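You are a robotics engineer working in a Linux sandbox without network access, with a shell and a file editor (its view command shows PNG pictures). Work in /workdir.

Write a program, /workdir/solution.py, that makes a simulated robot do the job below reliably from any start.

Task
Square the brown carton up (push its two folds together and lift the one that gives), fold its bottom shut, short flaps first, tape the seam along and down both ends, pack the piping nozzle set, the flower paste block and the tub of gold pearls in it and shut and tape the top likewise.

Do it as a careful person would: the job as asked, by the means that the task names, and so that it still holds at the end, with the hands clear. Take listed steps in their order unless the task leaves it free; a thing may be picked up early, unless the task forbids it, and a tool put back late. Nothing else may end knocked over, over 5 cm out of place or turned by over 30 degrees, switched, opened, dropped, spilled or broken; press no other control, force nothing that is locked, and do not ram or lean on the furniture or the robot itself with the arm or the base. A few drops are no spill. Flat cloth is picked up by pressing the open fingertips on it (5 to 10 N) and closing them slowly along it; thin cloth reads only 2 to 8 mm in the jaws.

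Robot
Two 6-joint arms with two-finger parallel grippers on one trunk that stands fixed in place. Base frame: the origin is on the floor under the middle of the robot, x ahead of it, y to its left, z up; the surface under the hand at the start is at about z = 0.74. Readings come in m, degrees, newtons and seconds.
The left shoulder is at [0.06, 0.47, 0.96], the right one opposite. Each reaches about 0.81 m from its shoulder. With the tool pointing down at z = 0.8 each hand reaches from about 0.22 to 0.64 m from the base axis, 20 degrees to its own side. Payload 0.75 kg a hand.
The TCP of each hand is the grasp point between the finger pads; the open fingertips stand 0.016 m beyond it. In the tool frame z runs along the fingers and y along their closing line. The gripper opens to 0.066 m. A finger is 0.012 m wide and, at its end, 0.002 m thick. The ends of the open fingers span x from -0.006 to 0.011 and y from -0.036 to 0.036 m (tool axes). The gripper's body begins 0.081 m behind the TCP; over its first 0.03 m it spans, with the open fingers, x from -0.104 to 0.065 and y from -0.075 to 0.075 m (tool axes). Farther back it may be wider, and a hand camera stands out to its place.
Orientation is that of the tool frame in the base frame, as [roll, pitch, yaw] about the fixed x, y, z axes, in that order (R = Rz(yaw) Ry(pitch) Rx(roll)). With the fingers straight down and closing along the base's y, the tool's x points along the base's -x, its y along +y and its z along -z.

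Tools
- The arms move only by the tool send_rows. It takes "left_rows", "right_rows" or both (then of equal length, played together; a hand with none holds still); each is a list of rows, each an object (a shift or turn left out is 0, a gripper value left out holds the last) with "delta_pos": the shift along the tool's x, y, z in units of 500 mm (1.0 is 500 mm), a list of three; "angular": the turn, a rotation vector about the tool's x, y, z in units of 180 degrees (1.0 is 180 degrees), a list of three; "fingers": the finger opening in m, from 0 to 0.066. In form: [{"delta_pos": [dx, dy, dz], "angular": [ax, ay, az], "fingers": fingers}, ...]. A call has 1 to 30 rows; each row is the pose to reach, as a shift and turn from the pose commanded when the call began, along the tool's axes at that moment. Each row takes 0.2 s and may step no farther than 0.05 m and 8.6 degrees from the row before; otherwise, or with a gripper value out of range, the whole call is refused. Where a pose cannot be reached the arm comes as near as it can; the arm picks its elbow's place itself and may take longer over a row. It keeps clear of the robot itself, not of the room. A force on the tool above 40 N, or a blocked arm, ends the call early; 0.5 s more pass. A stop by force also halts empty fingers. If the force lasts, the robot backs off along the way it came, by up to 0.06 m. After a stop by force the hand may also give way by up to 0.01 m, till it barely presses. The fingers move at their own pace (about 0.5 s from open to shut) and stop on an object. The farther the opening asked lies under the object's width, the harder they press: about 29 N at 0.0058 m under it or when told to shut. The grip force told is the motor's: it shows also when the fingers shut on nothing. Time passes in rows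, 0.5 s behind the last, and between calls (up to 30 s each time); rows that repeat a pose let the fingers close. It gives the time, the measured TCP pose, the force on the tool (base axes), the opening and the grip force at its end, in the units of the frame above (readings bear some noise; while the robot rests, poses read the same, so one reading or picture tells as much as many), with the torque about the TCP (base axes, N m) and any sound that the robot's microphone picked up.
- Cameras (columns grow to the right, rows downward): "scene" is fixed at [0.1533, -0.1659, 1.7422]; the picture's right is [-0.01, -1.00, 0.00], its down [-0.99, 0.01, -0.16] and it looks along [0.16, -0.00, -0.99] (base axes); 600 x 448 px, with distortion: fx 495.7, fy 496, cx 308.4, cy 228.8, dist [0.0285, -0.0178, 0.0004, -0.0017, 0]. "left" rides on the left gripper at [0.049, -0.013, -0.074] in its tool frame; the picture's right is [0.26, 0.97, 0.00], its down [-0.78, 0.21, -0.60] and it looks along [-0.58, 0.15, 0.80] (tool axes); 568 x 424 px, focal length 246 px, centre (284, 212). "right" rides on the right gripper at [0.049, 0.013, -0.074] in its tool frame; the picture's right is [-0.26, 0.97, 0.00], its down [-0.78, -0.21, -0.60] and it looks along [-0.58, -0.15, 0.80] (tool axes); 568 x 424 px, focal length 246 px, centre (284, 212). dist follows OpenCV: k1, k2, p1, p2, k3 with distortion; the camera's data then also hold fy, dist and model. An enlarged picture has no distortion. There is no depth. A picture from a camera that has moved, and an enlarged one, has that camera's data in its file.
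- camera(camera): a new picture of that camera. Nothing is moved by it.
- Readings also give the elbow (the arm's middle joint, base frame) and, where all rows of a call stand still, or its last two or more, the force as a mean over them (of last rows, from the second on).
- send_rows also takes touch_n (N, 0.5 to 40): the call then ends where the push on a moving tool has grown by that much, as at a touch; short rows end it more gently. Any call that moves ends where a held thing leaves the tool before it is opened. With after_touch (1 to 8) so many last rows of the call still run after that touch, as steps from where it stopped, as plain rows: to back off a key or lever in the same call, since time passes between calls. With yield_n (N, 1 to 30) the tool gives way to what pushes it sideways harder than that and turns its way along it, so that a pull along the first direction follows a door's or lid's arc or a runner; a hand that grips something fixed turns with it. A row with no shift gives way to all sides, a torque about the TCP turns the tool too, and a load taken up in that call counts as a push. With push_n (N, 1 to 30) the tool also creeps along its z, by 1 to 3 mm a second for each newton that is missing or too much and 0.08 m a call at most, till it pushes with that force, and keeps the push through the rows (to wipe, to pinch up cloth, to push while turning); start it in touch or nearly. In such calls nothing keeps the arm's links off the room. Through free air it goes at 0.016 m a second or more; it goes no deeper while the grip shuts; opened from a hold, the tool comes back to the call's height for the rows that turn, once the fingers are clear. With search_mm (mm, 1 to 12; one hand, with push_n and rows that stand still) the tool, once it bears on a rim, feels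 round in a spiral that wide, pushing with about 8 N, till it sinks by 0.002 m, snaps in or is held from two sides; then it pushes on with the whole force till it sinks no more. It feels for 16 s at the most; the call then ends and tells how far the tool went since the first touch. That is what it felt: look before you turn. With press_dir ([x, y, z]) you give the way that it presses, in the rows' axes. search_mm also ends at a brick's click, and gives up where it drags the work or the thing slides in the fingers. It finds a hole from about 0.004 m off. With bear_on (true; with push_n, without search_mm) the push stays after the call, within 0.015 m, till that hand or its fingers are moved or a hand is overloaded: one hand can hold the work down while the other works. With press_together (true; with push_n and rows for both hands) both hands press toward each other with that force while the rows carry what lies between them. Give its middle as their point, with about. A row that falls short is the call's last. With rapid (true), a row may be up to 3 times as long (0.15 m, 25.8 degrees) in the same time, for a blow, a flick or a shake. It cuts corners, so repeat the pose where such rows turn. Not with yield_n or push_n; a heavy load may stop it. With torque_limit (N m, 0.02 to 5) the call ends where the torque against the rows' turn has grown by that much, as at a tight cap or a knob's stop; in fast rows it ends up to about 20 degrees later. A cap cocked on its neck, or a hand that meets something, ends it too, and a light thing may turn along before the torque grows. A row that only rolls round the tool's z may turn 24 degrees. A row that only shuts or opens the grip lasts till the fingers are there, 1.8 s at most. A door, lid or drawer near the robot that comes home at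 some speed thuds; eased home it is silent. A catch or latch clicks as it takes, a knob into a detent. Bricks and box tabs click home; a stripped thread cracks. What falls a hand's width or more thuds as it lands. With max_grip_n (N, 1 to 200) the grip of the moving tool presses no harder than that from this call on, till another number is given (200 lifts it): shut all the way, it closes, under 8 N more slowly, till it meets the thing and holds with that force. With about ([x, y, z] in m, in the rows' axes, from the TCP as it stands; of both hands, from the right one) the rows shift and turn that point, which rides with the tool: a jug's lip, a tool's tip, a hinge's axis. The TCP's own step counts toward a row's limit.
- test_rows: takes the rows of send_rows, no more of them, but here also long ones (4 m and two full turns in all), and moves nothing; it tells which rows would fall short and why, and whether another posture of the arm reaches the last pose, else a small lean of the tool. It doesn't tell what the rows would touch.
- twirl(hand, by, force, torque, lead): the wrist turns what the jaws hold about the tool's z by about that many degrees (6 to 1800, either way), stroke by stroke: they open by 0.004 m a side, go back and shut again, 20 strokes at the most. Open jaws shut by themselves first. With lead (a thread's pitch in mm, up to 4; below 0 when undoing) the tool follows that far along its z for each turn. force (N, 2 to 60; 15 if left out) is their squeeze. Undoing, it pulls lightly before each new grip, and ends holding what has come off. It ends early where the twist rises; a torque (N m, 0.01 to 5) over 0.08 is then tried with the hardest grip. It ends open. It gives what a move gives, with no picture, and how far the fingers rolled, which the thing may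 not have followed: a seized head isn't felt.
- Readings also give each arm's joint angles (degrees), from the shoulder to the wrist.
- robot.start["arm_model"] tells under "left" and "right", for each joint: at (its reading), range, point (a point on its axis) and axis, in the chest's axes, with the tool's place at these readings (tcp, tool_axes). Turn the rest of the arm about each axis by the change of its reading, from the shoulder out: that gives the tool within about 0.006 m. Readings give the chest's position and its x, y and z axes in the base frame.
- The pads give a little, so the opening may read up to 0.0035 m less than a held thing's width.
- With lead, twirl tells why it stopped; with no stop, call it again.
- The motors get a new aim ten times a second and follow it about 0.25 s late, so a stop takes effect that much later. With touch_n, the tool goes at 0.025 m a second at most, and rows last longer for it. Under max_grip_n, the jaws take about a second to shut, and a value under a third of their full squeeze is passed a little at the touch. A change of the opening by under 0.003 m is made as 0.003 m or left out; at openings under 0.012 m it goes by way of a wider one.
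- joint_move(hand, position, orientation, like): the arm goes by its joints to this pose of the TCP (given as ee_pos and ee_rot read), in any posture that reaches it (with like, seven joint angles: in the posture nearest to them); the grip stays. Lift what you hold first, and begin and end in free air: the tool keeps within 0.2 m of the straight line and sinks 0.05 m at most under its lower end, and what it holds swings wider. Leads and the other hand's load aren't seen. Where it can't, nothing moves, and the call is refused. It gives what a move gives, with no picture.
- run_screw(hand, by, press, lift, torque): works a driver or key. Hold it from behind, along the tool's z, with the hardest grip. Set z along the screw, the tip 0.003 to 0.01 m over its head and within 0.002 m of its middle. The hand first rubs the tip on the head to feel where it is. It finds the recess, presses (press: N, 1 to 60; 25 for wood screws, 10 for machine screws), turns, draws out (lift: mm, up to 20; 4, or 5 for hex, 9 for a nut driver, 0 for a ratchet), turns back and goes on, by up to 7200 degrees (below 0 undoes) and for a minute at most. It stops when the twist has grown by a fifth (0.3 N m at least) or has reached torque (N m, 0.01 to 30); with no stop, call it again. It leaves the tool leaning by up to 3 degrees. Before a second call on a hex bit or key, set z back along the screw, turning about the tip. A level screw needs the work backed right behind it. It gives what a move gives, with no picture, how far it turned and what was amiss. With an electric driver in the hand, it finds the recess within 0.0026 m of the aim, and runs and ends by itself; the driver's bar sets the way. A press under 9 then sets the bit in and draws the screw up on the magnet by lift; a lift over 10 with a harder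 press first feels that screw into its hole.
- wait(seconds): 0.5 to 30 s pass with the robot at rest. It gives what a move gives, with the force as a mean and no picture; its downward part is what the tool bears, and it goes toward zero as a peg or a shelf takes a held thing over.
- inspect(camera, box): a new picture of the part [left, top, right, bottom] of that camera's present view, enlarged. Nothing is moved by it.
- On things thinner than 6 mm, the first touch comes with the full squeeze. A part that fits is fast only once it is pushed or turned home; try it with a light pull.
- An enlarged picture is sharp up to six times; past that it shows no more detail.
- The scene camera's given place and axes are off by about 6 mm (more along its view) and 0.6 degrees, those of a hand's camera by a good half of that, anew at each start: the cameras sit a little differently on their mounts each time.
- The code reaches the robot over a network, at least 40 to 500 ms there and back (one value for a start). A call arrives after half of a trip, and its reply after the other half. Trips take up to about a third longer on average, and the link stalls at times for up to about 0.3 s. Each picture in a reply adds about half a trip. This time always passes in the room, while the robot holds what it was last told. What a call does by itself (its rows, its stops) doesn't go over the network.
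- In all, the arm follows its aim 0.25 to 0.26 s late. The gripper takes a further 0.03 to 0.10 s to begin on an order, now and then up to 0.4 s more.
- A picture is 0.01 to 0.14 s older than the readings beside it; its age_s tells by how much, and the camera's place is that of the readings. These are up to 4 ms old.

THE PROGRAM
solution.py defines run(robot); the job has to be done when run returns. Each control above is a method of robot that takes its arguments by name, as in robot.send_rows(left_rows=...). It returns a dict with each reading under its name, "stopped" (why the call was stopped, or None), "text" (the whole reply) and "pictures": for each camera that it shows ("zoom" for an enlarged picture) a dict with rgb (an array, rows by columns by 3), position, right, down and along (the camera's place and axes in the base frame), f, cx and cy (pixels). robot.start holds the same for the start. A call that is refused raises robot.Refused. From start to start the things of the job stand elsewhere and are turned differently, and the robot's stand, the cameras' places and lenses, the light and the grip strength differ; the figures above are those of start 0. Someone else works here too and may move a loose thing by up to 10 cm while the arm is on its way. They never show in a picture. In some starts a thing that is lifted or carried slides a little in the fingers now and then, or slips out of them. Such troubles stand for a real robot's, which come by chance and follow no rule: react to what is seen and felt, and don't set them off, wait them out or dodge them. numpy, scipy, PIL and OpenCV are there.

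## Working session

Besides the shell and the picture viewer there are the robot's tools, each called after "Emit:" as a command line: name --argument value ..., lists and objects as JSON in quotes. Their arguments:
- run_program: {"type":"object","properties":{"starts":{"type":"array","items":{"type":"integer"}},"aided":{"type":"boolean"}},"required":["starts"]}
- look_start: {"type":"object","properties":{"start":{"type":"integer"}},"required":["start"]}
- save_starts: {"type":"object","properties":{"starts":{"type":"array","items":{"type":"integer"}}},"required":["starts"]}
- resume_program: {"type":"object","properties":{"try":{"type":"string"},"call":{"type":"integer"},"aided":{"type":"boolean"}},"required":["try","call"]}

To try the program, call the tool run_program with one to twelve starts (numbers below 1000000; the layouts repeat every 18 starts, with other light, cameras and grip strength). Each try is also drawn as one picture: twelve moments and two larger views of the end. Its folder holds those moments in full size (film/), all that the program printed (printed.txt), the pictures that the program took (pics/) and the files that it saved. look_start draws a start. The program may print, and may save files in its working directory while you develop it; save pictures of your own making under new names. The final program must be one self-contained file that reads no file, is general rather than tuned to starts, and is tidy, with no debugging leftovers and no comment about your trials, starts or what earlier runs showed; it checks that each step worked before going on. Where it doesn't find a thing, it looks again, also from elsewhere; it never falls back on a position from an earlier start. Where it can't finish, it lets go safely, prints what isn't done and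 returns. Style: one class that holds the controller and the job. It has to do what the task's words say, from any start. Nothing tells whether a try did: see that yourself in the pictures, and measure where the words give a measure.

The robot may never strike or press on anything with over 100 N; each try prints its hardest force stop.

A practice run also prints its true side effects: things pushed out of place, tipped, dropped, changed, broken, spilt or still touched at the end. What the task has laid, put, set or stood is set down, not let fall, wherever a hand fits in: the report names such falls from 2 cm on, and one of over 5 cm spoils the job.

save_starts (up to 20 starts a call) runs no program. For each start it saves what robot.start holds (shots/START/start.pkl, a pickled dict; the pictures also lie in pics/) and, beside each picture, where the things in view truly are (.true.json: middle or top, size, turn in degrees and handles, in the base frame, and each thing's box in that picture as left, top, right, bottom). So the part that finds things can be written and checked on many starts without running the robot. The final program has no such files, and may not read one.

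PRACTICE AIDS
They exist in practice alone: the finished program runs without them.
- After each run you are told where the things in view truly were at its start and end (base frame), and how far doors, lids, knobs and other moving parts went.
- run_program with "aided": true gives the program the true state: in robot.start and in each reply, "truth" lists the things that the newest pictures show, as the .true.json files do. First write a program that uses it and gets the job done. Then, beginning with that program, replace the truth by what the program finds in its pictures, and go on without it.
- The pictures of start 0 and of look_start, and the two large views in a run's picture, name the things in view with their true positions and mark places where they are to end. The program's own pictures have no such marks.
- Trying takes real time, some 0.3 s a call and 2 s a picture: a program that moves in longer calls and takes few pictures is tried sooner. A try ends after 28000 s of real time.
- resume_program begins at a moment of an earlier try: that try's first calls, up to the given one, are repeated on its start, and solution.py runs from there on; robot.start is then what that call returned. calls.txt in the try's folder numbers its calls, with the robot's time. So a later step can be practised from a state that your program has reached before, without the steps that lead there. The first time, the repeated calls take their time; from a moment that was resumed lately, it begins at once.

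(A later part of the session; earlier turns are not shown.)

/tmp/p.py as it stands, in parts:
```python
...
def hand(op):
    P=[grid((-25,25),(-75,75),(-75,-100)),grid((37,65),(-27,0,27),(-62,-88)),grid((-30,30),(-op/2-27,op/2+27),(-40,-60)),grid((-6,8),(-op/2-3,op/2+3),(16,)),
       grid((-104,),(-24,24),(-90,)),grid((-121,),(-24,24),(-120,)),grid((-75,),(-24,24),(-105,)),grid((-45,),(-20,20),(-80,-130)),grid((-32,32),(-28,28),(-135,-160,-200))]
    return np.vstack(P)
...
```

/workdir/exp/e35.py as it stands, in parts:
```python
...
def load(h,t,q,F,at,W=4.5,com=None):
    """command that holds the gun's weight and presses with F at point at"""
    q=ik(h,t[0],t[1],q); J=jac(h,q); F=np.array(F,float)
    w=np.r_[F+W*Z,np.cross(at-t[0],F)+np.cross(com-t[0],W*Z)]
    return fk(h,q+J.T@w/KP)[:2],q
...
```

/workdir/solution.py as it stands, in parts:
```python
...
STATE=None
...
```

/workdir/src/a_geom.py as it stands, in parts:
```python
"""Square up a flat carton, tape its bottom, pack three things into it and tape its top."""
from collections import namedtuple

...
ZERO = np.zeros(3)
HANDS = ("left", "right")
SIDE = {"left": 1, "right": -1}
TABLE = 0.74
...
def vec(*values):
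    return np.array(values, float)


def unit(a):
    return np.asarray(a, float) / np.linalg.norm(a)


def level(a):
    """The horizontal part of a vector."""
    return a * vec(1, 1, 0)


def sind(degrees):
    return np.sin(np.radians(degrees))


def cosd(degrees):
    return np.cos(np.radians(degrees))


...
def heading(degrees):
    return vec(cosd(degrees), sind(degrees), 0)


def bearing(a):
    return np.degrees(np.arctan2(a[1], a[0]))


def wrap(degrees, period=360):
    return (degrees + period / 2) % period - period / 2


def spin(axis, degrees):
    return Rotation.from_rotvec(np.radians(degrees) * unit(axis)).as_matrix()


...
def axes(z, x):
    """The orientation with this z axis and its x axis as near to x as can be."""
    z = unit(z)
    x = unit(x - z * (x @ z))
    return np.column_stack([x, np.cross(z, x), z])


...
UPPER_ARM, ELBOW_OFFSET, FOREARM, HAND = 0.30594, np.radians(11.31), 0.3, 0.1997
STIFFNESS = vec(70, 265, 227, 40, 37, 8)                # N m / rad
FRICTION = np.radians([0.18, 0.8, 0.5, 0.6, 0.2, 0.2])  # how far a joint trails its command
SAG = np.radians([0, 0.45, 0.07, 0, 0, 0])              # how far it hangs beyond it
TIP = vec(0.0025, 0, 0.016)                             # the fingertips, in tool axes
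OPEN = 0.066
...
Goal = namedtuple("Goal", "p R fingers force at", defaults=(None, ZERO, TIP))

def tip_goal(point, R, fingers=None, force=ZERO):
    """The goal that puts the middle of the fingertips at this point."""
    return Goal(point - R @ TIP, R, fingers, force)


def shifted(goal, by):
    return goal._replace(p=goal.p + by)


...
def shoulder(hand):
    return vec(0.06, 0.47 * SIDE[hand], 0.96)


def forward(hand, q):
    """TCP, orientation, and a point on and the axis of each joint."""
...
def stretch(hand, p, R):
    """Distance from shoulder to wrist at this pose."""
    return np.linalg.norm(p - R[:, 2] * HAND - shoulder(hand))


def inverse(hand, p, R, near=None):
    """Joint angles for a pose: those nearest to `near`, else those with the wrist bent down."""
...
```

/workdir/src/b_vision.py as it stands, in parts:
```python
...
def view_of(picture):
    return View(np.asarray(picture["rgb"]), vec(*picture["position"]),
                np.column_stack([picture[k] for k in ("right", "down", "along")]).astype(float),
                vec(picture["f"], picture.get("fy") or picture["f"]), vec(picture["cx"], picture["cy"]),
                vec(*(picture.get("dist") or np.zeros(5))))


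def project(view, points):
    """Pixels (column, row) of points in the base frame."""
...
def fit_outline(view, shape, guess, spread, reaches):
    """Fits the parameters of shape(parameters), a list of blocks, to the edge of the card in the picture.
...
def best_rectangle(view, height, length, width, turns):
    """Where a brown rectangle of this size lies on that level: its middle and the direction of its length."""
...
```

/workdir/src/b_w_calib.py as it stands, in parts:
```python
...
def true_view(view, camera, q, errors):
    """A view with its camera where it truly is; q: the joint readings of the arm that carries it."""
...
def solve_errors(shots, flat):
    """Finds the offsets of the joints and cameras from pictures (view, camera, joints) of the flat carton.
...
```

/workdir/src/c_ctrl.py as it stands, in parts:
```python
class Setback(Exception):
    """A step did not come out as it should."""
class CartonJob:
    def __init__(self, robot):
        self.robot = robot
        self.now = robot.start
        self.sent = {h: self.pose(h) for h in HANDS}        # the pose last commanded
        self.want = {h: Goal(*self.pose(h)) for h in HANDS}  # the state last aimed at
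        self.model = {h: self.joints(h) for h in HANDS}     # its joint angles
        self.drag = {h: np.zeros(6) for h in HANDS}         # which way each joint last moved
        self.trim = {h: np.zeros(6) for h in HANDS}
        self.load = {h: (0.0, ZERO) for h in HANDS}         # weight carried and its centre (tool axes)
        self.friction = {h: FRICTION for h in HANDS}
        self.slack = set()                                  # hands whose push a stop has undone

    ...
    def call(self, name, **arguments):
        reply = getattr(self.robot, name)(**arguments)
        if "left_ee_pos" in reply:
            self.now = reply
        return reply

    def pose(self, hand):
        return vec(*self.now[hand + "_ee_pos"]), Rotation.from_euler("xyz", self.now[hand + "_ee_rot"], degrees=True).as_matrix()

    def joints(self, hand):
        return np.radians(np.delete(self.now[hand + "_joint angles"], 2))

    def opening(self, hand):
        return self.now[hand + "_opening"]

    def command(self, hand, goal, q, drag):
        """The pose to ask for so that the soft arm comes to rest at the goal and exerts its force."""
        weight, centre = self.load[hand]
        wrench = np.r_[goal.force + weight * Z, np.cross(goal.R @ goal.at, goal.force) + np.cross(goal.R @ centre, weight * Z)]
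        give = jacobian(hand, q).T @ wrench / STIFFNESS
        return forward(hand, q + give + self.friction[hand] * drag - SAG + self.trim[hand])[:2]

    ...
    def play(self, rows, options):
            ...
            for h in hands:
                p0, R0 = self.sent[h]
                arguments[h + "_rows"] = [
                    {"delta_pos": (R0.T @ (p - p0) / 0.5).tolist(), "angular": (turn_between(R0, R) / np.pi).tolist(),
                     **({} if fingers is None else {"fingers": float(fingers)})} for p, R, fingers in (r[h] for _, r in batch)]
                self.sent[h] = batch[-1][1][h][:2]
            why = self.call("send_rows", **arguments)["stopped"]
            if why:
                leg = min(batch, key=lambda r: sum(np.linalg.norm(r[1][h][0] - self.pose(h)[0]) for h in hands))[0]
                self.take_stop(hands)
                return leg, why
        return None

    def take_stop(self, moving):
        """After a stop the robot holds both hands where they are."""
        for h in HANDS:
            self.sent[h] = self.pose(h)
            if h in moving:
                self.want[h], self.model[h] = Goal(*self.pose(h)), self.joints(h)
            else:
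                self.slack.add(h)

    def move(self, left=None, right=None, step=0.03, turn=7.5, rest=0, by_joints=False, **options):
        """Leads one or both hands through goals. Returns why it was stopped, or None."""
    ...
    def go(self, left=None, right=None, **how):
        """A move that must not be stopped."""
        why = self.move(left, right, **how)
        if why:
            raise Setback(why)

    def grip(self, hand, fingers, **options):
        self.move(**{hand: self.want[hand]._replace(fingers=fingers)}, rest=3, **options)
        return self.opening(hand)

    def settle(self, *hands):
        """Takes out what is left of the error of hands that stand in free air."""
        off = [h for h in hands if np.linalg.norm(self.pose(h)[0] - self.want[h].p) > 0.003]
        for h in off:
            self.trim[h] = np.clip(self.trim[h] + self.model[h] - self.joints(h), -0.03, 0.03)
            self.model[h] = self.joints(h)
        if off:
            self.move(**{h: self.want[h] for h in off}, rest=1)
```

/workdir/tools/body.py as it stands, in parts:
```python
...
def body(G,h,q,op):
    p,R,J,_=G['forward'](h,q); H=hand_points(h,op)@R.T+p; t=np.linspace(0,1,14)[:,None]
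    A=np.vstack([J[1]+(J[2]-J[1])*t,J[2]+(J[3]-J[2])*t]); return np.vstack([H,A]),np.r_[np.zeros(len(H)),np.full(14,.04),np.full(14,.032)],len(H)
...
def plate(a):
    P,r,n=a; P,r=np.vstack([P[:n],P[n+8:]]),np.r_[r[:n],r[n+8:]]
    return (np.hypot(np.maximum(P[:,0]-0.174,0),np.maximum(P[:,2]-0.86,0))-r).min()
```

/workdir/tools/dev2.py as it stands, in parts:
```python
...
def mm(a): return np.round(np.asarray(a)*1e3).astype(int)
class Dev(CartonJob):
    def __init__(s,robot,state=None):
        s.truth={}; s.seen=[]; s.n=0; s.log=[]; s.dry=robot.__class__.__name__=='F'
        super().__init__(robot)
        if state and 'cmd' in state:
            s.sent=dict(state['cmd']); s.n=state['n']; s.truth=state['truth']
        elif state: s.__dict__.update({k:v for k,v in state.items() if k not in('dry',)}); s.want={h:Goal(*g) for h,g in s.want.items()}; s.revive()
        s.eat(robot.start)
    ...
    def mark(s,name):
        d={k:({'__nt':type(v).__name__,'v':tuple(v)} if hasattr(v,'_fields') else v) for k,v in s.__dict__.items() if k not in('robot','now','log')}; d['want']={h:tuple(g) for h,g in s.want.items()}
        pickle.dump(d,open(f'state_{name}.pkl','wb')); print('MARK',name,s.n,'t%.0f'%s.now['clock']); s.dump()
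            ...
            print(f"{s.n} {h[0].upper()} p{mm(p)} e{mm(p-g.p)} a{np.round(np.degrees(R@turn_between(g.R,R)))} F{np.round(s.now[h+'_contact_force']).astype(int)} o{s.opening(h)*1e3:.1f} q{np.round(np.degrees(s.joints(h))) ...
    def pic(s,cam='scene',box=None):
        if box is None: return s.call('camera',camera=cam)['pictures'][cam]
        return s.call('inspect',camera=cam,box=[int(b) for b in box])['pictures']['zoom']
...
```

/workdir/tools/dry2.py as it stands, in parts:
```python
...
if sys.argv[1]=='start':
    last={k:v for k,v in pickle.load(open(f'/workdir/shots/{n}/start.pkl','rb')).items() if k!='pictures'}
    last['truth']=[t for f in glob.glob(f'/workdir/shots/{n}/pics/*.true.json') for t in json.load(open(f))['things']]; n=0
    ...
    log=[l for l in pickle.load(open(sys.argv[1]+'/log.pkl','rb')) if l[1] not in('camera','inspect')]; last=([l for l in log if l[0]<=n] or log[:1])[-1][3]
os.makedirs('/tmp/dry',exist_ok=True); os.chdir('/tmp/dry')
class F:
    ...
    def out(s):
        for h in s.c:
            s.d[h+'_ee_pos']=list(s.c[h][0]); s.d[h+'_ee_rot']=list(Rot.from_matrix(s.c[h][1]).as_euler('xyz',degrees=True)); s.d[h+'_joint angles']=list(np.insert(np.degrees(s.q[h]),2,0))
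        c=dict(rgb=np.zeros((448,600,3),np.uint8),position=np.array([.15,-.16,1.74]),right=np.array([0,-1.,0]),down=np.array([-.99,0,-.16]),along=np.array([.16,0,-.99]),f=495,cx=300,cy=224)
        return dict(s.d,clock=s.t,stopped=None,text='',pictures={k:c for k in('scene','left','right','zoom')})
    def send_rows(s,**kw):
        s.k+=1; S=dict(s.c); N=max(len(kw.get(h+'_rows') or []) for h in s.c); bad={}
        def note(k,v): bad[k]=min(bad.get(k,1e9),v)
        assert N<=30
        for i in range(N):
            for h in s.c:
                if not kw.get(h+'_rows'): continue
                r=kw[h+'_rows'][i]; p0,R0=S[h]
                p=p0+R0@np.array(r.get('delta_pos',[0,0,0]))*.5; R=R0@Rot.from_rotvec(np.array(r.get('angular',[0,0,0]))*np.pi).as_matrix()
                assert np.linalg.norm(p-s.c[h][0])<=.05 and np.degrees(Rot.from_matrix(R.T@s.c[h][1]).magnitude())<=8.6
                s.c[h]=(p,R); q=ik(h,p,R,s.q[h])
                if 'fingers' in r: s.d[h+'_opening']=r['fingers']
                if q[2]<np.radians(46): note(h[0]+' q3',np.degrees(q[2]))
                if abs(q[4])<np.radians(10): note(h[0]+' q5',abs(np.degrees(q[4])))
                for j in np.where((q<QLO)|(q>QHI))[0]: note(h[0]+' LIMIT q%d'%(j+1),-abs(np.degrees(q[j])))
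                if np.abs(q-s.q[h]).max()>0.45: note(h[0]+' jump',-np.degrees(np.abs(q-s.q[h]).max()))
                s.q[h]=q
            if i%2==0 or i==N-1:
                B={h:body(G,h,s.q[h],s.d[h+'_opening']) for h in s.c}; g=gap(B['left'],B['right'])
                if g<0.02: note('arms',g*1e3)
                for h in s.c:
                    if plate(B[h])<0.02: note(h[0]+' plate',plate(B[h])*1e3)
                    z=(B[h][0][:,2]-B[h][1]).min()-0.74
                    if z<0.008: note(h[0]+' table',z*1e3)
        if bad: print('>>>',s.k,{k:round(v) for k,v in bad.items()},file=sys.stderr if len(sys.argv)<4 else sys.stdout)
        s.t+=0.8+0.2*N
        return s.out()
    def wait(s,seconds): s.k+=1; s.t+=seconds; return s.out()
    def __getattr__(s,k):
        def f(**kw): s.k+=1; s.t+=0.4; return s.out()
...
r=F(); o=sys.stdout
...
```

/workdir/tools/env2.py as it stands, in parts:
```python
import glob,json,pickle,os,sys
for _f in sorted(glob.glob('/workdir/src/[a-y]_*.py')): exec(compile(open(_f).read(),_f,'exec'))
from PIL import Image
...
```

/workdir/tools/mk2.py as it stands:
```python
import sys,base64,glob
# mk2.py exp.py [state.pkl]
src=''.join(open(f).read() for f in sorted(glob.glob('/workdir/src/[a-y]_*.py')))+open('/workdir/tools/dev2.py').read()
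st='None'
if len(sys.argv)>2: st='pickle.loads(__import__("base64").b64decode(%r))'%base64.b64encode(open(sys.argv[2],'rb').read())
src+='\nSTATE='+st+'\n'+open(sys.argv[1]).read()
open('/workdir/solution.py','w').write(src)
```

```bash
cd /workdir && python3 - <<'E'
import re
s=open('src/a_geom.py').read()
s=s.replace('''FRICTION = np.radians([0.18, 0.8, 0.5, 0.6, 0.2, 0.2])  # how far a joint trails its command
SAG = np.radians([0, 0.45, 0.07, 0, 0, 0])              # how far it hangs beyond it''','''FRICTION = np.radians([0.1, 0.65, 0.4, 0.25, 0.2, 0.2])  # how far a joint trails its command
SAG = np.radians([0, 0.8, 0.25, 0, 0, 0])               # how far it hangs beyond it''')
s=s.replace('''def tip_goal(point, R, fingers=None, force=ZERO):
    """The goal that puts the middle of the fingertips at this point."""
    return Goal(point - R @ TIP, R, fingers, force)
''','''def tip_goal(point, R, fingers=None, force=ZERO, at=TIP):
    """The goal that puts a point of the hand, the middle of the fingertips unless told, at this place."""
    return Goal(point - R @ at, R, fingers, force, at)


def leaning(towards, degrees, x):
    """Fingers down, the wrist leaning this way; the tool's x axis (the camera's side) as near to x as can be."""
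    return axes(-Z * cosd(degrees) - unit(towards) * sind(degrees), x)
''')
s+='''

def outward(hand, point):
    """The horizontal direction from the shoulder to a point."""
    return unit(level(point - shoulder(hand)))


def looking_at(hand, point, azimuth, tilt, roll, distance=0.27):
    """A pose from which the hand's camera sees the point; the angles are taken from the arm's own direction."""
    m = SIDE[hand]
    way = spin(Z, m * azimuth) @ outward(hand, point)
    R = leaning(-way, tilt, -way) @ spin(Z, m * roll)
    p = point - R @ (distance * vec(-0.58, 0.15 * m, 0.8) + vec(0.049, -0.013 * m, -0.074))
    p[2] = max(p[2], point[2] + 0.175)
    while stretch(hand, p, R) > 0.53:
        p = p - 0.01 * outward(hand, p - R[:, 2] * HAND)
    return Goal(p, R)


REST = {"left": Goal(vec(0.27, 0.50, 1.08), axes(-Z, -X)), "right": Goal(vec(0.22, -0.62, 1.12), axes(-Z, vec(-1, 0.8, 0)))}
'''
open('src/a_geom.py','w').write(s)
s=open('src/c_ctrl.py').read()
s=s.replace('''        self.sent = {h: self.pose(h) for h in HANDS}        # the pose last commanded
''','''        self.errors = {"scene": np.zeros(6), "left": np.zeros(12), "right": np.zeros(12)}
        self.scene = view_of(robot.start["pictures"]["scene"]) if "scene" in robot.start.get("pictures", {}) else None
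        self.sent = {h: self.read_pose(h) for h in HANDS}   # the pose last commanded
''')
s=s.replace('''        self.friction = {h: FRICTION for h in HANDS}
''','')
s=s.replace('''    def pose(self, hand):
        return vec(*self.now''','''    def read_pose(self, hand):
        return vec(*self.now''')
s=s.replace('''    def joints(self, hand):
        return np.radians(np.delete(self.now[hand + "_joint angles"], 2))
''','''    def read_joints(self, hand):
        return np.radians(np.delete(self.now[hand + "_joint angles"], 2))

    def joints(self, hand):
        return self.read_joints(hand) + self.errors[hand][:6]

    def pose(self, hand):
        return forward(hand, self.joints(hand))[:2]

    def tip(self, hand):
        """Where the point of the hand is that its goal refers to."""
        p, R = self.pose(hand)
        return p + R @ self.want[hand].at
''')
s=s.replace("q + give + self.friction[hand] * drag - SAG + self.trim[hand])","q + give + FRICTION * drag - SAG + self.trim[hand] - self.errors[hand][:6])")
s=s.replace("self.sent[h] = self.pose(h)\n","self.sent[h] = self.read_pose(h)\n")
s=s.replace("np.linalg.norm(r[1][h][0] - self.pose(h)[0])","np.linalg.norm(r[1][h][0] - self.read_pose(h)[0])")
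s=s.replace("Goal(*self.pose(h)), self.joints(h)\n            else","Goal(*self.pose(h), at=self.want[h].at), self.joints(h)\n            else")
i=s.index("    def settle(self")
s=s[:i]+'''    def settle(self, *hands, within=0.002):
        """Takes out what is left of the error of hands that stand in free air."""
        off = [h for h in hands if np.linalg.norm(self.pose(h)[0] - self.want[h].p) > within]
        for h in off:
            self.trim[h] = np.clip(self.trim[h] + self.model[h] - self.joints(h), -0.02, 0.02)
            self.model[h] = self.joints(h)
        if off:
            self.move(**{h: self.want[h] for h in off}, rest=1)

    def wake(self):
        """Takes both hands out of the view, and ties the commanded poses to known ones."""
        for h, (p, R, *_) in REST.items():
            q = inverse(h, p, R)
            self.call("joint_move", hand=h, position=p.tolist(), like=np.insert(np.degrees(q), 2, 0).tolist(),
                      orientation=Rotation.from_matrix(R).as_euler("xyz", degrees=True).tolist())
            self.sent[h], self.want[h], self.model[h] = (p, R), REST[h], q

    def rest(self, *hands):
        self.go(**{h: REST[h] for h in hands}, by_joints=True)

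    def snap(self, camera):
        """A new picture, with the camera where the robot believes it to be."""
        return view_of(self.call("camera", camera=camera)["pictures"][camera])

    def snap_close(self, point, radius):
        """An enlarged picture of the scene round a point."""
        height, width = self.scene.rgb.shape[:2]
        half = np.minimum(self.scene.f[0] * radius / np.linalg.norm(point - self.scene.p) * vec(4 / 3, 1), vec(width, height) / 2 - 1)
        middle = np.clip(project(self.scene, point), half, vec(width, height) - 1 - half)
        box = np.round(np.r_[middle - half, middle + half]).astype(int).tolist()
        return view_of(self.call("inspect", camera="scene", box=box)["pictures"]["zoom"])

    def look(self, camera="scene", point=None, radius=0.2):
        """A new picture, with the camera where it truly is."""
        view = self.snap(camera) if point is None else self.snap_close(point, radius)
        return true_view(view, camera, None if camera == "scene" else self.read_joints(camera), self.errors[camera])
'''
open('src/c_ctrl.py','w').write(s)
E
cat > src/d_survey.py <<'E'

    # ------------------------------------------------------------ survey

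    def find_flat(self, corrected=True):
        """The flat carton as (x, y, bearing) of its front wall, and the picture that shows it best."""
        middle, turn = best_rectangle(self.look() if corrected else self.snap("scene"), TABLE + 0.01, 0.36, 0.25, range(15, 150, 3))
        middle = middle + TABLE * Z
        view = self.look("scene", middle, 0.23) if corrected else self.snap_close(middle, 0.23)
        flat, _, share = fit_outline(view, flat_shape, np.r_[(middle + 0.075 * heading(turn))[:2], turn], vec(0.02, 0.02, 5), (25, 8, 3))
        if share < 0.3:
            raise Setback("the flat carton is not seen")
        return flat, view

    def calibrate(self):
        """Learns the offsets of joints and cameras by looking at the flat carton from several sides."""
        flat, view = self.find_flat(corrected=False)
        middle, shots = vec(*flat[:2], TABLE + 0.005) - 0.075 * heading(flat[2]), [(view, "scene", None)]
        for h in HANDS:
            for angles in SURVEY:
                self.go(**{h: looking_at(h, middle, *angles)}, by_joints=True, rest=1)
                self.trim[h] = self.trim[h] + 0.4 * (self.model[h] - self.joints(h))
                shots.append((self.snap(h), h, self.read_joints(h)))
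            self.rest(h)
        again = fit_outline(self.snap_close(middle, 0.23), flat_shape, flat, vec(0.02, 0.02, 5), (8, 3))
        if again[2] < 0.3 or (np.abs(again[0] - flat) > (0.002, 0.002, 0.7)).any():
            raise Setback("the carton was moved during the survey")
        errors, flat, shares = solve_errors(shots, flat)
        self.shares = shares
        if min(np.sum(np.array(shares[k:k + 4]) > 0.2) for k in (1, 5)) < 3:
            raise Setback("the survey's pictures do not agree")
        for h in HANDS:
            self.model[h] = self.model[h] + errors[h][:6] - self.errors[h][:6]
            self.want[h] = Goal(*forward(h, self.model[h])[:2])
        self.errors = errors
        return flat
E
cat > src/e_items.py <<'E'

    # ------------------------------------------------------------ the three things

    def grasp_of(self, item, wanted):
        """The orientation for gripping a thing: the tool's x along it, as near to the wanted direction as can be."""
        along = item.along * np.sign(item.along @ wanted) if item.along is not None else wanted
        near_plate = np.clip((0.27 - item.centre[0]) / 0.04, 0, 1)
        far = np.clip((np.linalg.norm(level(item.centre - shoulder("left"))) - 0.51) / 0.03, 0, 5)
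        return leaning(outward("left", item.centre) * -far + X * near_plate + 1e-6 * X, 8 * (near_plate + far), along)

    def park(self, name, place):
        item = self.find_item(name)
        R = self.grasp_of(item, vec(-1, 0.6, 0))
        hold = Goal(level(item.centre) + (TABLE + ITEMS[name][2] - 0.002) * Z, R, OPEN)
        self.go(left=shifted(hold, 0.1 * Z), by_joints=True)
        self.go(left=shifted(hold, 0.035 * Z), rest=1)
        self.settle("left")
        self.note("above", "left")
        self.go(left=hold, step=0.012)
        self.note("at", "left")
        self.grip("left", 0)
        self.load["left"] = (ITEMS[name][3], ZERO)
        self.note("held", "left")
        down = Goal(vec(*place, hold.p[2]), axes(-Z, Y) if item.along is not None else axes(-Z, vec(-1, 1, 0)))
        self.go(left=[shifted(hold._replace(fingers=None), 0.085 * Z), shifted(down, 0.085 * Z), shifted(down, 0.02 * Z)], step=0.02)
        self.go(left=shifted(down, -0.002 * Z), step=0.008)
        self.load["left"] = (0.0, ZERO)
        self.grip("left", OPEN)
        self.go(left=shifted(down, 0.1 * Z))
E
cat >> src/b_things.py <<'E'


NOZZLES, PASTE, TUB = "piping nozzle set", "flower paste block", "tub of gold pearls"
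ITEMS = {NOZZLES: (0.09, 0.052, 0.04, 1.0), PASTE: (0.085, 0.05, 0.034, 2.0), TUB: (0.048, 0.048, 0.064, 0.8)}  # size, weight
Item = namedtuple("Item", "centre along")
E
cat > src/f_square.py <<'E'

    # ------------------------------------------------------------ squaring up

    def slide_flat(self, flat, target):
        """Draws the flat carton to the target under the fingertips; with one hand if the other cannot reach it."""
        def presses(x, spots, up, force):
            u, goals = heading(x[2]), {}
            for h, (along, across) in spots.items():
                point = vec(*x[:2], TABLE + 0.008 + up) + along * u + across * np.cross(u, Z)
                way = outward(h, point)
                tilt = np.clip((np.linalg.norm(level(point - shoulder(h))) - 0.38) * 170, 0, 42)
                goals[h] = tip_goal(point, leaning(-way, tilt, SIDE[h] * np.cross(way, Z)), 0.0, -force * Z)
            return goals

        u = heading(flat[2])
        spots = {"left": (0.07, -0.09 if u[0] > 0.25 else 0.0), "right": (-0.18, 0.04 if u[0] > 0.25 else 0.0)}
        if stretch("left", *presses(flat, spots, 0, 0)["left"][:2]) > 0.565:
            spots, target = {"right": (-0.075, 0.0)}, np.r_[flat[:2] + 0.1 * unit(target[:2] - flat[:2]), flat[2]]
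        start, end = (x[:2] - 0.075 * heading(x[2])[:2] for x in (flat, target))
        way = []
        for k in np.linspace(0, 1, 7)[1:]:
            turn = flat[2] + (target[2] - flat[2]) * k * k
            way.append(presses(np.r_[start + (end - start) * min(1, 1.5 * k) + 0.075 * heading(turn)[:2], turn], spots, 0, 6))
        self.go(**presses(flat, spots, 0.1, 0), by_joints=True)
        self.go_through([presses(flat, spots, 0.015, 0)])
        self.go_through([presses(flat, spots, 0, 6)], step=0.008)
        self.note("pressed", *spots)
        self.go_through(way, step=0.012, turn=4)
        self.note("slid", *spots)
        self.go_through([presses(target, spots, 0.005, 0), presses(target, spots, 0.1, 0)])
E
python3 - <<'E'
s=open('/workdir/src/c_ctrl.py').read()
s=s.replace('''    def grip(self''','''    def go_through(self, stations, **how):
        """Leads the hands through stations, each a goal by hand."""
        self.go(**{h: [s[h] for s in stations] for h in stations[0]}, **how)

    def note(self, *what):
        pass

    def grip(self''')
open('/workdir/src/c_ctrl.py','w').write(s)
s=open('/workdir/tools/dev2.py').read()
s=s.replace("    def pic(s,","""    def note(s,what,*hs):
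        if s.verbose: print(s.n,what,*[f"{h[0].upper()}e{mm(s.pose(h)[0]-s.want[h].p)}o{s.opening(h)*1e3:.0f}" for h in hs])
    verbose=True
    def find_item(s,name):
        if name not in s.seen: s.pic()
        t=s.truth[name]; return Item(vec(*t['centre']),None if name==TUB else heading(t['yaw']))
    def tflat(s):
        if s.dry and 'brown carton' not in s.truth:
            t=s.truth['inside']; u=heading(t['yaw']+180); return np.r_[(vec(*t['top'])+0.045*np.cross(u,Z))[:2],bearing(u)]
        t=s.truth['brown carton']; return np.r_[t['centre'][:2],wrap(t['yaw']+180)]
    def shear(s):
        T=s.truth; return next((T[k]['now'] if k!='back wall' else 180-T[k]['now'] for k in('left wall','right wall','back wall') if k in s.seen),-1)
    def pic(s,""")
s=s.replace("        if state and 'cmd' in state:\n            s.sent=dict(state['cmd']); s.n=state['n']; s.truth=state['truth']\n        elif state:","        if state:")
s=s.replace("if k not in('robot','now','log')}","if k not in('robot','now','log','scene')}; d['scene']={'__nt':'View','v':tuple(s.scene._replace(rgb=np.zeros(s.scene.rgb.shape[:2]+(0,),np.uint8)))}")
open('/workdir/tools/dev2.py','w').write(s)
s=open('/workdir/tools/dry2.py').read()
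s=s.replace("    def wait(s,","""    def joint_move(s,hand,position,orientation,like=None):
        s.k+=1; s.t+=3; s.c[hand]=(np.array(position),Rot.from_euler('xyz',orientation,degrees=True).as_matrix()); s.q[hand]=ik(hand,*s.c[hand]); return s.out()
    def wait(s,""")
s=s.replace("                    z=(B[h]","""                    P=B[h][0]
                    if LF is not None:
                        a=np.radians(LF['yaw']+90); d=P[:,:2]-LF['centre'][:2]; x=d@[np.cos(a),np.sin(a)]; y=d@[-np.sin(a),np.cos(a)]
                        g=np.maximum(np.maximum((-0.097+(P[:,2]-0.74)*0.73-x)*0.8,np.abs(y)-0.21),P[:,2]-1.005)-B[h][1]
                        if g.min()<0.025: note(h[0]+' leaflet',g.min()*1e3)
                    z=(B[h]""")
s=s.replace("os.makedirs('/tmp/dry'","LF=next((t for t in (list(ST['truth'].values()) if ST else last.get('truth',[])) if t['name']=='carton leaflet'),None)\nos.makedirs('/tmp/dry'")
s=s.replace("{k:v for k,v in pickle.load(open(f'/workdir/shots/{n}/start.pkl','rb')).items() if k!='pictures'}","{k:v for k,v in pickle.load(open(f'/workdir/shots/{n}/start.pkl','rb')).items() if k!='pictures'}")
s=s.replace("if z<0.008:","if z<-0.002 or (B[h][0][:B[h][2]-60,2].min()<0.748):")
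open('/workdir/tools/dry2.py','w').write(s)
E
cat > x/g1.py <<'E'
def run(robot):
    b=Dev(robot,STATE); b.wake()
    if b.dry:
        flat=b.tflat(); mid=vec(*flat[:2],0.745)-0.075*heading(flat[2])
        for h in HANDS:
            for a in SURVEY: b.go(**{h:looking_at(h,mid,*a)},by_joints=True)
            b.rest(h)
    else:
        flat=b.calibrate(); b.pic(); print('cal',np.round(b.shares,1),np.round((flat-b.tflat())*[1e3,1e3,1],1),'trim',*[np.round(np.degrees(b.trim[h][1:3]),2) for h in HANDS])
    lx=b.truth['carton leaflet']['centre'][0] if 'carton leaflet' in b.truth else flat[0]+0.3
    gy=b.truth['red tape gun']['centre'][1] if 'red tape gun' in b.truth else -0.45
    cx=max(0.335,lx-0.41); b.verbose=False
    for name,place in((PASTE,(cx+0.18,0.345)),(NOZZLES,(cx+0.10,0.345)),(TUB,(cx+0.17,0.25))): b.park(name,place)
    b.rest('left'); b.pic(); print('park',*[(mm(vec(*b.truth[n]['centre'][:2])-p).tolist(),b.truth[n]['yaw']) for n,p in((PASTE,(cx+0.18,0.345)),(NOZZLES,(cx+0.10,0.345)),(TUB,(cx+0.17,0.25)))]); b.verbose=True; b.mark('a')
    target=vec(max(0.325,lx-0.37),max(-0.04,gy+0.39),90)
    for _ in range(2):
        if (np.abs(flat-target)<(0.025,0.025,8)).all(): break
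        b.slide_flat(flat,target); b.rest(*HANDS); flat=target if b.dry else b.find_flat()[0]; print('slide',np.round((flat-target)*[1e3,1e3,1]),np.round((flat-b.tflat())*[1e3,1e3,1],1))
    b.mark('b')
    u=heading(flat[2]); v=np.cross(u,Z); c=vec(*flat[:2],TABLE)
    var=int(abs(robot.start['left_ee_pos'][0])*1e4)%3; print('var',var)
    lo=OPEN if var==1 else 0.0; hr=0.0087 if var==0 else 0.003
    RL=leaning(u,42,-v); aL=TIP+vec(0,lo/2+0.002,0); aR=TIP-vec(0,OPEN/2,0)
    def L(gap,up,F=ZERO): return tip_goal(c+(0.105+gap)*u+up*Z,RL,lo,F,aL)
    def Rr(gap,up,F=ZERO,t=20): return tip_goal(c-(0.255+gap)*u+up*Z,leaning(-u,t,-v),OPEN,F,aR)
    b.go(L(0.015,0.1),Rr(0.012,0.1),by_joints=True); b.go(L(0.015,0.012),Rr(0.012,0.012),step=0.02); b.go(L(0.015,0,-4*Z),Rr(0.012,0,-4*Z),step=0.006,rest=1)
    zl,zr=(b.tip(h)[2]-TABLE for h in HANDS); print('table',mm([zl,zr]))
    b.go(L(0.012,zl+0.001),Rr(0.012,zr+hr),step=0.006,rest=1); b.note('up',*HANDS); b.settle('right',within=0.001)
    b.go(L(0.003,zl,-3*u),Rr(0,zr+hr,3*u),step=0.005,rest=1); b.note('touch',*HANDS)
    d0=np.linalg.norm(b.tip('left')-b.tip('right'))
    def show(w): b.pic(); print(w,'sh',b.shear(),'d',mm(d0-np.linalg.norm(b.tip('left')-b.tip('right'))),'z',mm([b.tip('left')[2]-zl-TABLE,b.tip('right')[2]-zr-TABLE]),'u',mm((b.tip('left')-c)@u-0.105),'t',b.truth['brown carton']['tilt'])
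    def at(th,F):
        d=unit((0.21+0.15*cosd(th))*u-0.15*sind(th)*Z); return dict(left=L(0.003,zl,-F*u-1*Z),right=Rr(0.15*(cosd(th)-1),zr+hr-0.005+0.15*sind(th),F*d,20+min(th,60)/6))
    b.go(**at(2,10),step=0.005); show('10N')
    b.go(**at(10,12),step=0.005); show('lift')
    b.go_through([at(20,10),at(30,7)],step=0.008); show('30')
    if b.shear()<10 and not b.dry:
        b.go(**at(30,20)); show('30,20N')
    if b.shear()>10 or b.dry:
        b.go_through([at(t,4) for t in range(40,91,10)],step=0.012); show('90')
    b.mark('c')
E
python3 tools/mk2.py x/g1.py; for s in 0 2 5 7 8 10 12 13 15 16; do echo "== $s"; python3 tools/dry2.py start $s 2>&1 | tail -12; done
```

```text
== 0
>>> 4 {'l plate': 13}
>>> 9 {'r plate': 5}
>>> 40 {'l q5': 9}
>>> 41 {'l q5': 8, 'l table': -2}
>>> 42 {'l q5': 10}
>>> 47 {'l table': -2, 'r table': -2}
dry ok, calls to 58 sim s 151
== 2
>>> 40 {'l q5': 6}
>>> 41 {'l q5': 6, 'l table': -3}
>>> 42 {'l q5': 8, 'l plate': 0}
>>> 43 {'l plate': 0}
>>> 47 {'l table': -2, 'r table': -2}
>>> 49 {'r table': -3}
dry ok, calls to 58 sim s 151
== 5
>>> 4 {'l plate': 16}
>>> 9 {'r plate': 4}
>>> 22 {'l plate': 2}
>>> 23 {'l plate': 0}
>>> 24 {'l plate': 0}
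>>> 41 {'l table': -2, 'r table': -2}
>>> 43 {'r table': -4}
>>> 44 {'r table': -2}
dry ok, calls to 52 sim s 129
== 7
>>> 47 {'l table': -3, 'r table': -4}
Traceback (most recent call last):
  File "/workdir/tools/dry2.py", line 66, in <module>
    G['run'](r); print('dry ok, calls to',r.k,'sim s',round(r.t),file=o)
    ~~~~~~~~^^^
  File "/workdir/solution.py", line 831, in run
    b.go(**at(2,10),step=0.005); show('10N')
                                 ~~~~^^^^^^^
  File "/workdir/solution.py", line 828, in show
    def show(w): b.pic(); print(w,'sh',b.shear(),'d',mm(d0-np.linalg.norm(b.tip('left')-b.tip('right'))),'z',mm([b.tip('left')[2]-zl-TABLE,b.tip('right')[2]-zr-TABLE]),'u',mm((b.tip('left')-c)@u-0.105),'t',b.truth['brown carton']['tilt'])
                                                                                                                                                                                                              ~~~~~~~^^^^^^^^^^^^^^^^
KeyError: 'brown carton'
== 8
>>> 4 {'l plate': 9}
>>> 9 {'r plate': 3}
>>> 22 {'l plate': 4}
>>> 23 {'l plate': 0}
>>> 24 {'l plate': 0}
>>> 42 {'l plate': 0}
>>> 43 {'l plate': 0}
>>> 47 {'l table': -2, 'r table': -2}
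>>> 49 {'r table': -4}
dry ok, calls to 58 sim s 147
== 10
>>> 9 {'r plate': 17}
>>> 47 {'l table': -2, 'r table': -3}
dry ok, calls to 58 sim s 149
== 12
>>> 4 {'l plate': 20}
>>> 9 {'r plate': 9}
>>> 22 {'l plate': 11}
>>> 23 {'l plate': 0}
>>> 24 {'l plate': 0}
>>> 47 {'r table': -3}
dry ok, calls to 58 sim s 145
== 13
>>> 49 {'r table': -3}
Traceback (most recent call last):
  File "/workdir/tools/dry2.py", line 66, in <module>
    G['run'](r); print('dry ok, calls to',r.k,'sim s',round(r.t),file=o)
    ~~~~~~~~^^^
  File "/workdir/solution.py", line 831, in run
    b.go(**at(2,10),step=0.005); show('10N')
                                 ~~~~^^^^^^^
  File "/workdir/solution.py", line 828, in show
    def show(w): b.pic(); print(w,'sh',b.shear(),'d',mm(d0-np.linalg.norm(b.tip('left')-b.tip('right'))),'z',mm([b.tip('left')[2]-zl-TABLE,b.tip('right')[2]-zr-TABLE]),'u',mm((b.tip('left')-c)@u-0.105),'t',b.truth['brown carton']['tilt'])
                                                                                                                                                                                                              ~~~~~~~^^^^^^^^^^^^^^^^
KeyError: 'brown carton'
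== 15
>>> 47 {'l table': -2, 'r table': -3}
dry ok, calls to 58 sim s 144
== 16
>>> 49 {'r table': -3}
Traceback (most recent call last):
  File "/workdir/tools/dry2.py", line 66, in <module>
    G['run'](r); print('dry ok, calls to',r.k,'sim s',round(r.t),file=o)
    ~~~~~~~~^^^
  File "/workdir/solution.py", line 831, in run
    b.go(**at(2,10),step=0.005); show('10N')
                                 ~~~~^^^^^^^
  File "/workdir/solution.py", line 828, in show
    def show(w): b.pic(); print(w,'sh',b.shear(),'d',mm(d0-np.linalg.norm(b.tip('left')-b.tip('right'))),'z',mm([b.tip('left')[2]-zl-TABLE,b.tip('right')[2]-zr-TABLE]),'u',mm((b.tip('left')-c)@u-0.105),'t',b.truth['brown carton']['tilt'])
                                                                                                                                                                                                              ~~~~~~~^^^^^^^^^^^^^^^^
KeyError: 'brown carton'
```

```bash
cd /workdir && python3 - <<'E'
s=open('src/a_geom.py').read()
s=s.replace('''def outward(hand, point):''','''# Points on the gripper's rail, housing, camera and open fingers, in tool axes.
BODY = np.array([(x, y, -0.079) for x in (-0.025, 0.025) for y in np.linspace(-0.075, 0.075, 7)]
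                + [(x, m * y, z) for m in (-1, 1) for x, y, z in (
                    (-0.065, 0.022, -0.09), (-0.104, 0.022, -0.09), (-0.121, 0.022, -0.12), (0.065, 0.026, -0.062),
                    (-0.03, 0.06, -0.045), (0.02, 0.06, -0.045), (0, 0.047, -0.02), (0, 0.036, 0.016))])
BASE_EDGE = vec(0.174, 0.86)                            # x and z of the upper front edge of the robot's base


def base_gap(goal):
    """How far the gripper is from the robot's base."""
    return np.linalg.norm(np.maximum((goal.p + BODY @ goal.R.T)[:, ::2] - BASE_EDGE, 0), axis=1).min()


def workable(hand, goal, gap=0.015, reach=0.55):
    """Whether the arm gets to this pose in a good posture and clear of the base."""
    q = np.degrees(inverse(hand, goal.p, goal.R))
    return stretch(hand, goal.p, goal.R) < reach and base_gap(goal) > gap and 14 < q[4] < 120 and max(abs(q[[3, 5]])) < 163


def outward(hand, point):''')
s=s.replace('''        p = p - 0.01 * outward(hand, p - R[:, 2] * HAND)
''','''        p = p - 0.01 * outward(hand, p - R[:, 2] * HAND)
    while base_gap(Goal(p, R)) < 0.045:
        p = p + 0.005 * (X + Z)
''')
open('src/a_geom.py','w').write(s)
E
cat > src/e_items.py <<'E'

    # ------------------------------------------------------------ the three things

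    def grasp_at(self, point, along, lean, tilt=0):
        return Goal(point, axes(-Z, along) @ spin(Y, lean) @ spin(X, tilt), OPEN)

    def park(self, name, place):
        """Sets a thing aside, its length along y."""
        item = self.find_item(name)
        height = TABLE + ITEMS[name][2] - 0.002
        ways = [heading(a) for a in range(0, 360, 30)] if item.along is None else [item.along, -item.along]
        options = []
        for along, lean, tilt, raised in product(ways, (0, 12, -12, 25, -25), (0, 7, -7, 12, -12), (0, 0.005)):
            hold = self.grasp_at(level(item.centre) + (height + raised) * Z, along, lean, tilt)
            for way in (ways if item.along is None else (Y, -Y)):
                down = self.grasp_at(vec(*place, height + raised), way, lean)._replace(fingers=None)
                if workable("left", hold, 0.008) and workable("left", down):
                    roll = inverse("left", *hold[:2])[5], inverse("left", *down[:2])[5]
                    options.append((abs(lean) / 12 + abs(tilt) / 4 + raised / 0.004 + abs(roll[0] - roll[1]) / 2 + abs(roll[0]) / 4, hold, down))
        if not options:
            raise Setback(f"the {name} is out of reach")
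        _, hold, down = min(options, key=lambda o: o[0])
        self.go(left=shifted(hold, 0.1 * Z), by_joints=True)
        self.go(left=shifted(hold, 0.035 * Z), rest=1)
        self.settle("left")
        self.note("above", "left")
        self.go(left=hold, step=0.012)
        self.note("at", "left")
        self.grip("left", 0)
        self.load["left"] = (ITEMS[name][3], ZERO)
        self.note("held", "left")
        self.go(left=shifted(hold._replace(fingers=None), 0.09 * Z), step=0.02)
        self.go(left=shifted(down, 0.09 * Z), by_joints=True, step=0.025)
        self.go(left=shifted(down, 0.02 * Z), step=0.02)
        self.go(left=shifted(down, -0.002 * Z), step=0.008)
        self.load["left"] = (0.0, ZERO)
        self.grip("left", OPEN)
        self.go(left=shifted(down, 0.1 * Z))
E
cat > src/f_square.py <<'E'

    # ------------------------------------------------------------ squaring up

    def press_on_flat(self, hand, flat, spot, up=0.0, force=0.0):
        """Shut fingertips on a spot of the flat carton, leaning no more than the arm's reach asks."""
        u = heading(flat[2])
        point = vec(*flat[:2], TABLE + 0.008 + up) + spot[0] * u + spot[1] * np.cross(u, Z)
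        way = outward(hand, point)
        tilt = np.degrees(np.arcsin(np.clip((np.linalg.norm(level(point - shoulder(hand))) - 0.5) / 0.22, 0, 0.67)))
        return tip_goal(point, leaning(-way, tilt, SIDE[hand] * np.cross(way, Z)), 0.0, -force * Z)

    def slide_flat(self, flat, target):
        """Draws the flat carton to the target under the fingertips; with one hand if the other cannot reach it."""
        spots = {}
        for h, along in (("left", 0.07), ("right", -0.18)):
            for across in (0, 0.045, -0.045, 0.09, -0.09):
                if h not in spots and all(workable(h, self.press_on_flat(h, x, (along, across)), reach=0.565) for x in (flat, target)):
                    spots[h] = along, across
        if len(spots) < 2:
            spots, target = {"right": (-0.075, 0.0)}, np.r_[flat[:2] + 0.08 * unit(target[:2] - flat[:2]), flat[2]]

        def presses(x, up, force):
            return {h: self.press_on_flat(h, x, spot, up, force) for h, spot in spots.items()}

        start, end = (x[:2] - 0.075 * heading(x[2])[:2] for x in (flat, target))
        way = []
        for k in np.linspace(0, 1, 7)[1:]:
            turn = flat[2] + (target[2] - flat[2]) * k * k
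            way.append(presses(np.r_[start + (end - start) * min(1, 1.5 * k) + 0.075 * heading(turn)[:2], turn], 0, 6))
        self.go(**presses(flat, 0.1, 0), by_joints=True)
        self.go(**presses(flat, 0.015, 0))
        self.go(**presses(flat, 0, 6), step=0.008)
        self.note("pressed", *spots)
        self.go_through(way, step=0.012, turn=4)
        self.note("slid", *spots)
        self.go_through([presses(target, 0.005, 0), presses(target, 0.1, 0)])
E
sed -i 's/^from collections import namedtuple/from collections import namedtuple\nfrom itertools import product/' src/a_geom.py
sed -i "s/'t',b.truth\['brown carton'\]\['tilt'\]/'t',b.truth.get('brown carton',{}).get('tilt')/" x/g1.py
sed -i 's/if z<-0.002 or/if z<-0.005 or/; s/if plate(B\[h\])<0.02/if plate(B[h])<0.012/' tools/dry2.py
python3 tools/mk2.py x/g1.py; for s in 0 2 3 5 7 8 9 10 11 12 13 15 16 17; do echo "== $s $(python3 tools/dry2.py start $s 2>&1 | tail -8 | tr '\n' ' ')"; done
```

```text
== 0 >>> 9 {'r plate': 11} dry ok, calls to 64 sim s 154 
== 2 dry ok, calls to 64 sim s 152 
== 3 dry ok, calls to 64 sim s 155 
== 5 >>> 9 {'r plate': 11} >>> 25 {'l plate': 8} >>> 26 {'l plate': 10} dry ok, calls to 58 sim s 136 
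== 7     G['run'](r); print('dry ok, calls to',r.k,'sim s',round(r.t),file=o)     ~~~~~~~~^^^   File "/workdir/solution.py", line 847, in run     for name,place in((PASTE,(cx+0.18,0.345)),(NOZZLES,(cx+0.10,0.345)),(TUB,(cx+0.17,0.25))): b.park(name,place)                                                                                                ~~~~~~^^^^^^^^^^^^   File "/workdir/solution.py", line 706, in park     raise Setback(f"the {name} is out of reach") <run_path>.Setback: the tub of gold pearls is out of reach 
== 8 >>> 9 {'r plate': 9} >>> 24 {'l plate': 10} >>> 25 {'l plate': 6} >>> 26 {'l plate': 6} dry ok, calls to 64 sim s 150 
== 9 >>> 47 {'l table': -5} dry ok, calls to 64 sim s 156 
== 10 dry ok, calls to 64 sim s 148 
== 11 >>> 9 {'r plate': 11} >>> 24 {'l plate': 10} >>> 25 {'l plate': 4} >>> 26 {'l plate': 4} dry ok, calls to 64 sim s 153 
== 12 >>> 25 {'l plate': 3} >>> 26 {'l plate': 3} dry ok, calls to 64 sim s 149 
== 13     G['run'](r); print('dry ok, calls to',r.k,'sim s',round(r.t),file=o)     ~~~~~~~~^^^   File "/workdir/solution.py", line 847, in run     for name,place in((PASTE,(cx+0.18,0.345)),(NOZZLES,(cx+0.10,0.345)),(TUB,(cx+0.17,0.25))): b.park(name,place)                                                                                                ~~~~~~^^^^^^^^^^^^   File "/workdir/solution.py", line 706, in park     raise Setback(f"the {name} is out of reach") <run_path>.Setback: the tub of gold pearls is out of reach 
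== 15 dry ok, calls to 64 sim s 150 
== 16 >>> 47 {'l table': -5} dry ok, calls to 64 sim s 154 
== 17 >>> 9 {'r plate': 11} >>> 25 {'l plate': 8} >>> 26 {'l plate': 8} dry ok, calls to 64 sim s 152 
```

```bash
cd /workdir && cat > /tmp/t7.py <<'E'
exec(open('/workdir/tools/env2.py').read()); exec(open('/workdir/tools/body.py').read())
from itertools import permutations
LAY=pickle.load(open('/tmp/LAY.pkl','rb'))
D={}
for s in (0,5,8,12,7,16,15,14):
  for h in HANDS:
    Q=[inverse(h,*looking_at(h,LAY[s]['c'],*a)[:2]) for a in SURVEY]+[inverse(h,*REST[h][:2])]
    for i in range(5):
      for j in range(i):
        g=[];l=[]
        for k in np.linspace(0,1,14):
            B=body(globals(),h,Q[i]+(Q[j]-Q[i])*k,0.066); P=B[0]; g.append(min(plate(B),(P[:,2]-B[1]).min()-0.805)); l.append((((LAY[s]['lx']-0.115+np.clip(P[:,2]-0.74,0,0.3)*0.73-P[:,0])*0.8-B[1])[(P[:,1]<0.15)&(P[:,1]>-0.5)]).min(initial=1))
        o=D.get((i,j),(1,1,0)); D[i,j]=D[j,i]=(min(o[0],min(g)),min(o[1],min(l)),max(o[2],np.abs(Q[i]-Q[j]).max()))
for k in sorted(D):
    if k[0]>k[1]: print(k,mm(D[k][:2]),round(D[k][2],1))
E
python3 /tmp/t7.py
```

```text
Traceback (most recent call last):
  File "/tmp/t7.py", line 1, in <module>
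    exec(open('/workdir/tools/env2.py').read()); exec(open('/workdir/tools/body.py').read())
    ~~~~^^^^^^^^^^^^^^^^^^^^^^^^^^^^^^^^^^^^^^^
  File "<string>", line 2, in <module>
  File "/workdir/src/d_survey.py", line 4
    def find_flat(self, corrected=True):
IndentationError: unexpected indent
```

```bash
cd /workdir && python3 - <<'E'
s=open('tools/env2.py').read()
s=s.replace("for _f in sorted(glob.glob('/workdir/src/[a-y]_*.py')): exec(compile(open(_f).read(),_f,'exec'))","open('/tmp/allsrc.py','w').write(''.join(open(_f).read() for _f in sorted(glob.glob('/workdir/src/[a-y]_*.py')))); exec(compile(open('/tmp/allsrc.py').read(),'/tmp/allsrc.py','exec'))")
open('tools/env2.py','w').write(s)
E
python3 /tmp/t7.py
```

```text
(1, 0) [  0 109] 2.0
(2, 0) [  0 109] 2.9
(2, 1) [ 25 256] 2.5
(3, 0) [59 95] 3.3
(3, 1) [ 35 142] 3.8
(3, 2) [ 50 142] 1.4
(4, 0) [ 60 109] 2.0
(4, 1) [ 42 183] 2.3
(4, 2) [ 50 168] 2.2
(4, 3) [ 91 142] 1.8
```

```bash
cd /workdir && sed -i 's/^SURVEY = .*/SURVEY = [(-30, 65, 150), (-90, 25, -30), (60, 45, 150), (30, 25, -30)]/' src/b_w_calib.py && sed -i 's/(0, 12, -12, 25, -25), (0, 7/(0, 12, -12, 25, -25, 35, -35, 43, -43), (0, 7/' src/e_items.py && python3 tools/mk2.py x/g1.py; for s in 0 7 8 13; do echo "== $s $(python3 tools/dry2.py start $s 2>&1 | tail -8 | tr '\n' ' ')"; done; for s in 0 2 7 8 10 12 13 15 16; do python3 -c "
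import pickle;print($s,int(abs(pickle.load(open('shots/$s/start.pkl','rb'))['left_ee_pos'][0])*1e4)%3,end='; ')"; done
```

```text
== 0 dry ok, calls to 66 sim s 166 
== 7 dry ok, calls to 66 sim s 168 
== 8 >>> 26 {'l plate': 10} >>> 27 {'l plate': 6} >>> 28 {'l plate': 6} dry ok, calls to 66 sim s 163 
== 13 >>> 49 {'l table': -6} dry ok, calls to 66 sim s 168 
0 0; 2 2; 7 1; 8 2; 10 0; 12 0; 13 1; 15 0; 16 2; 
```

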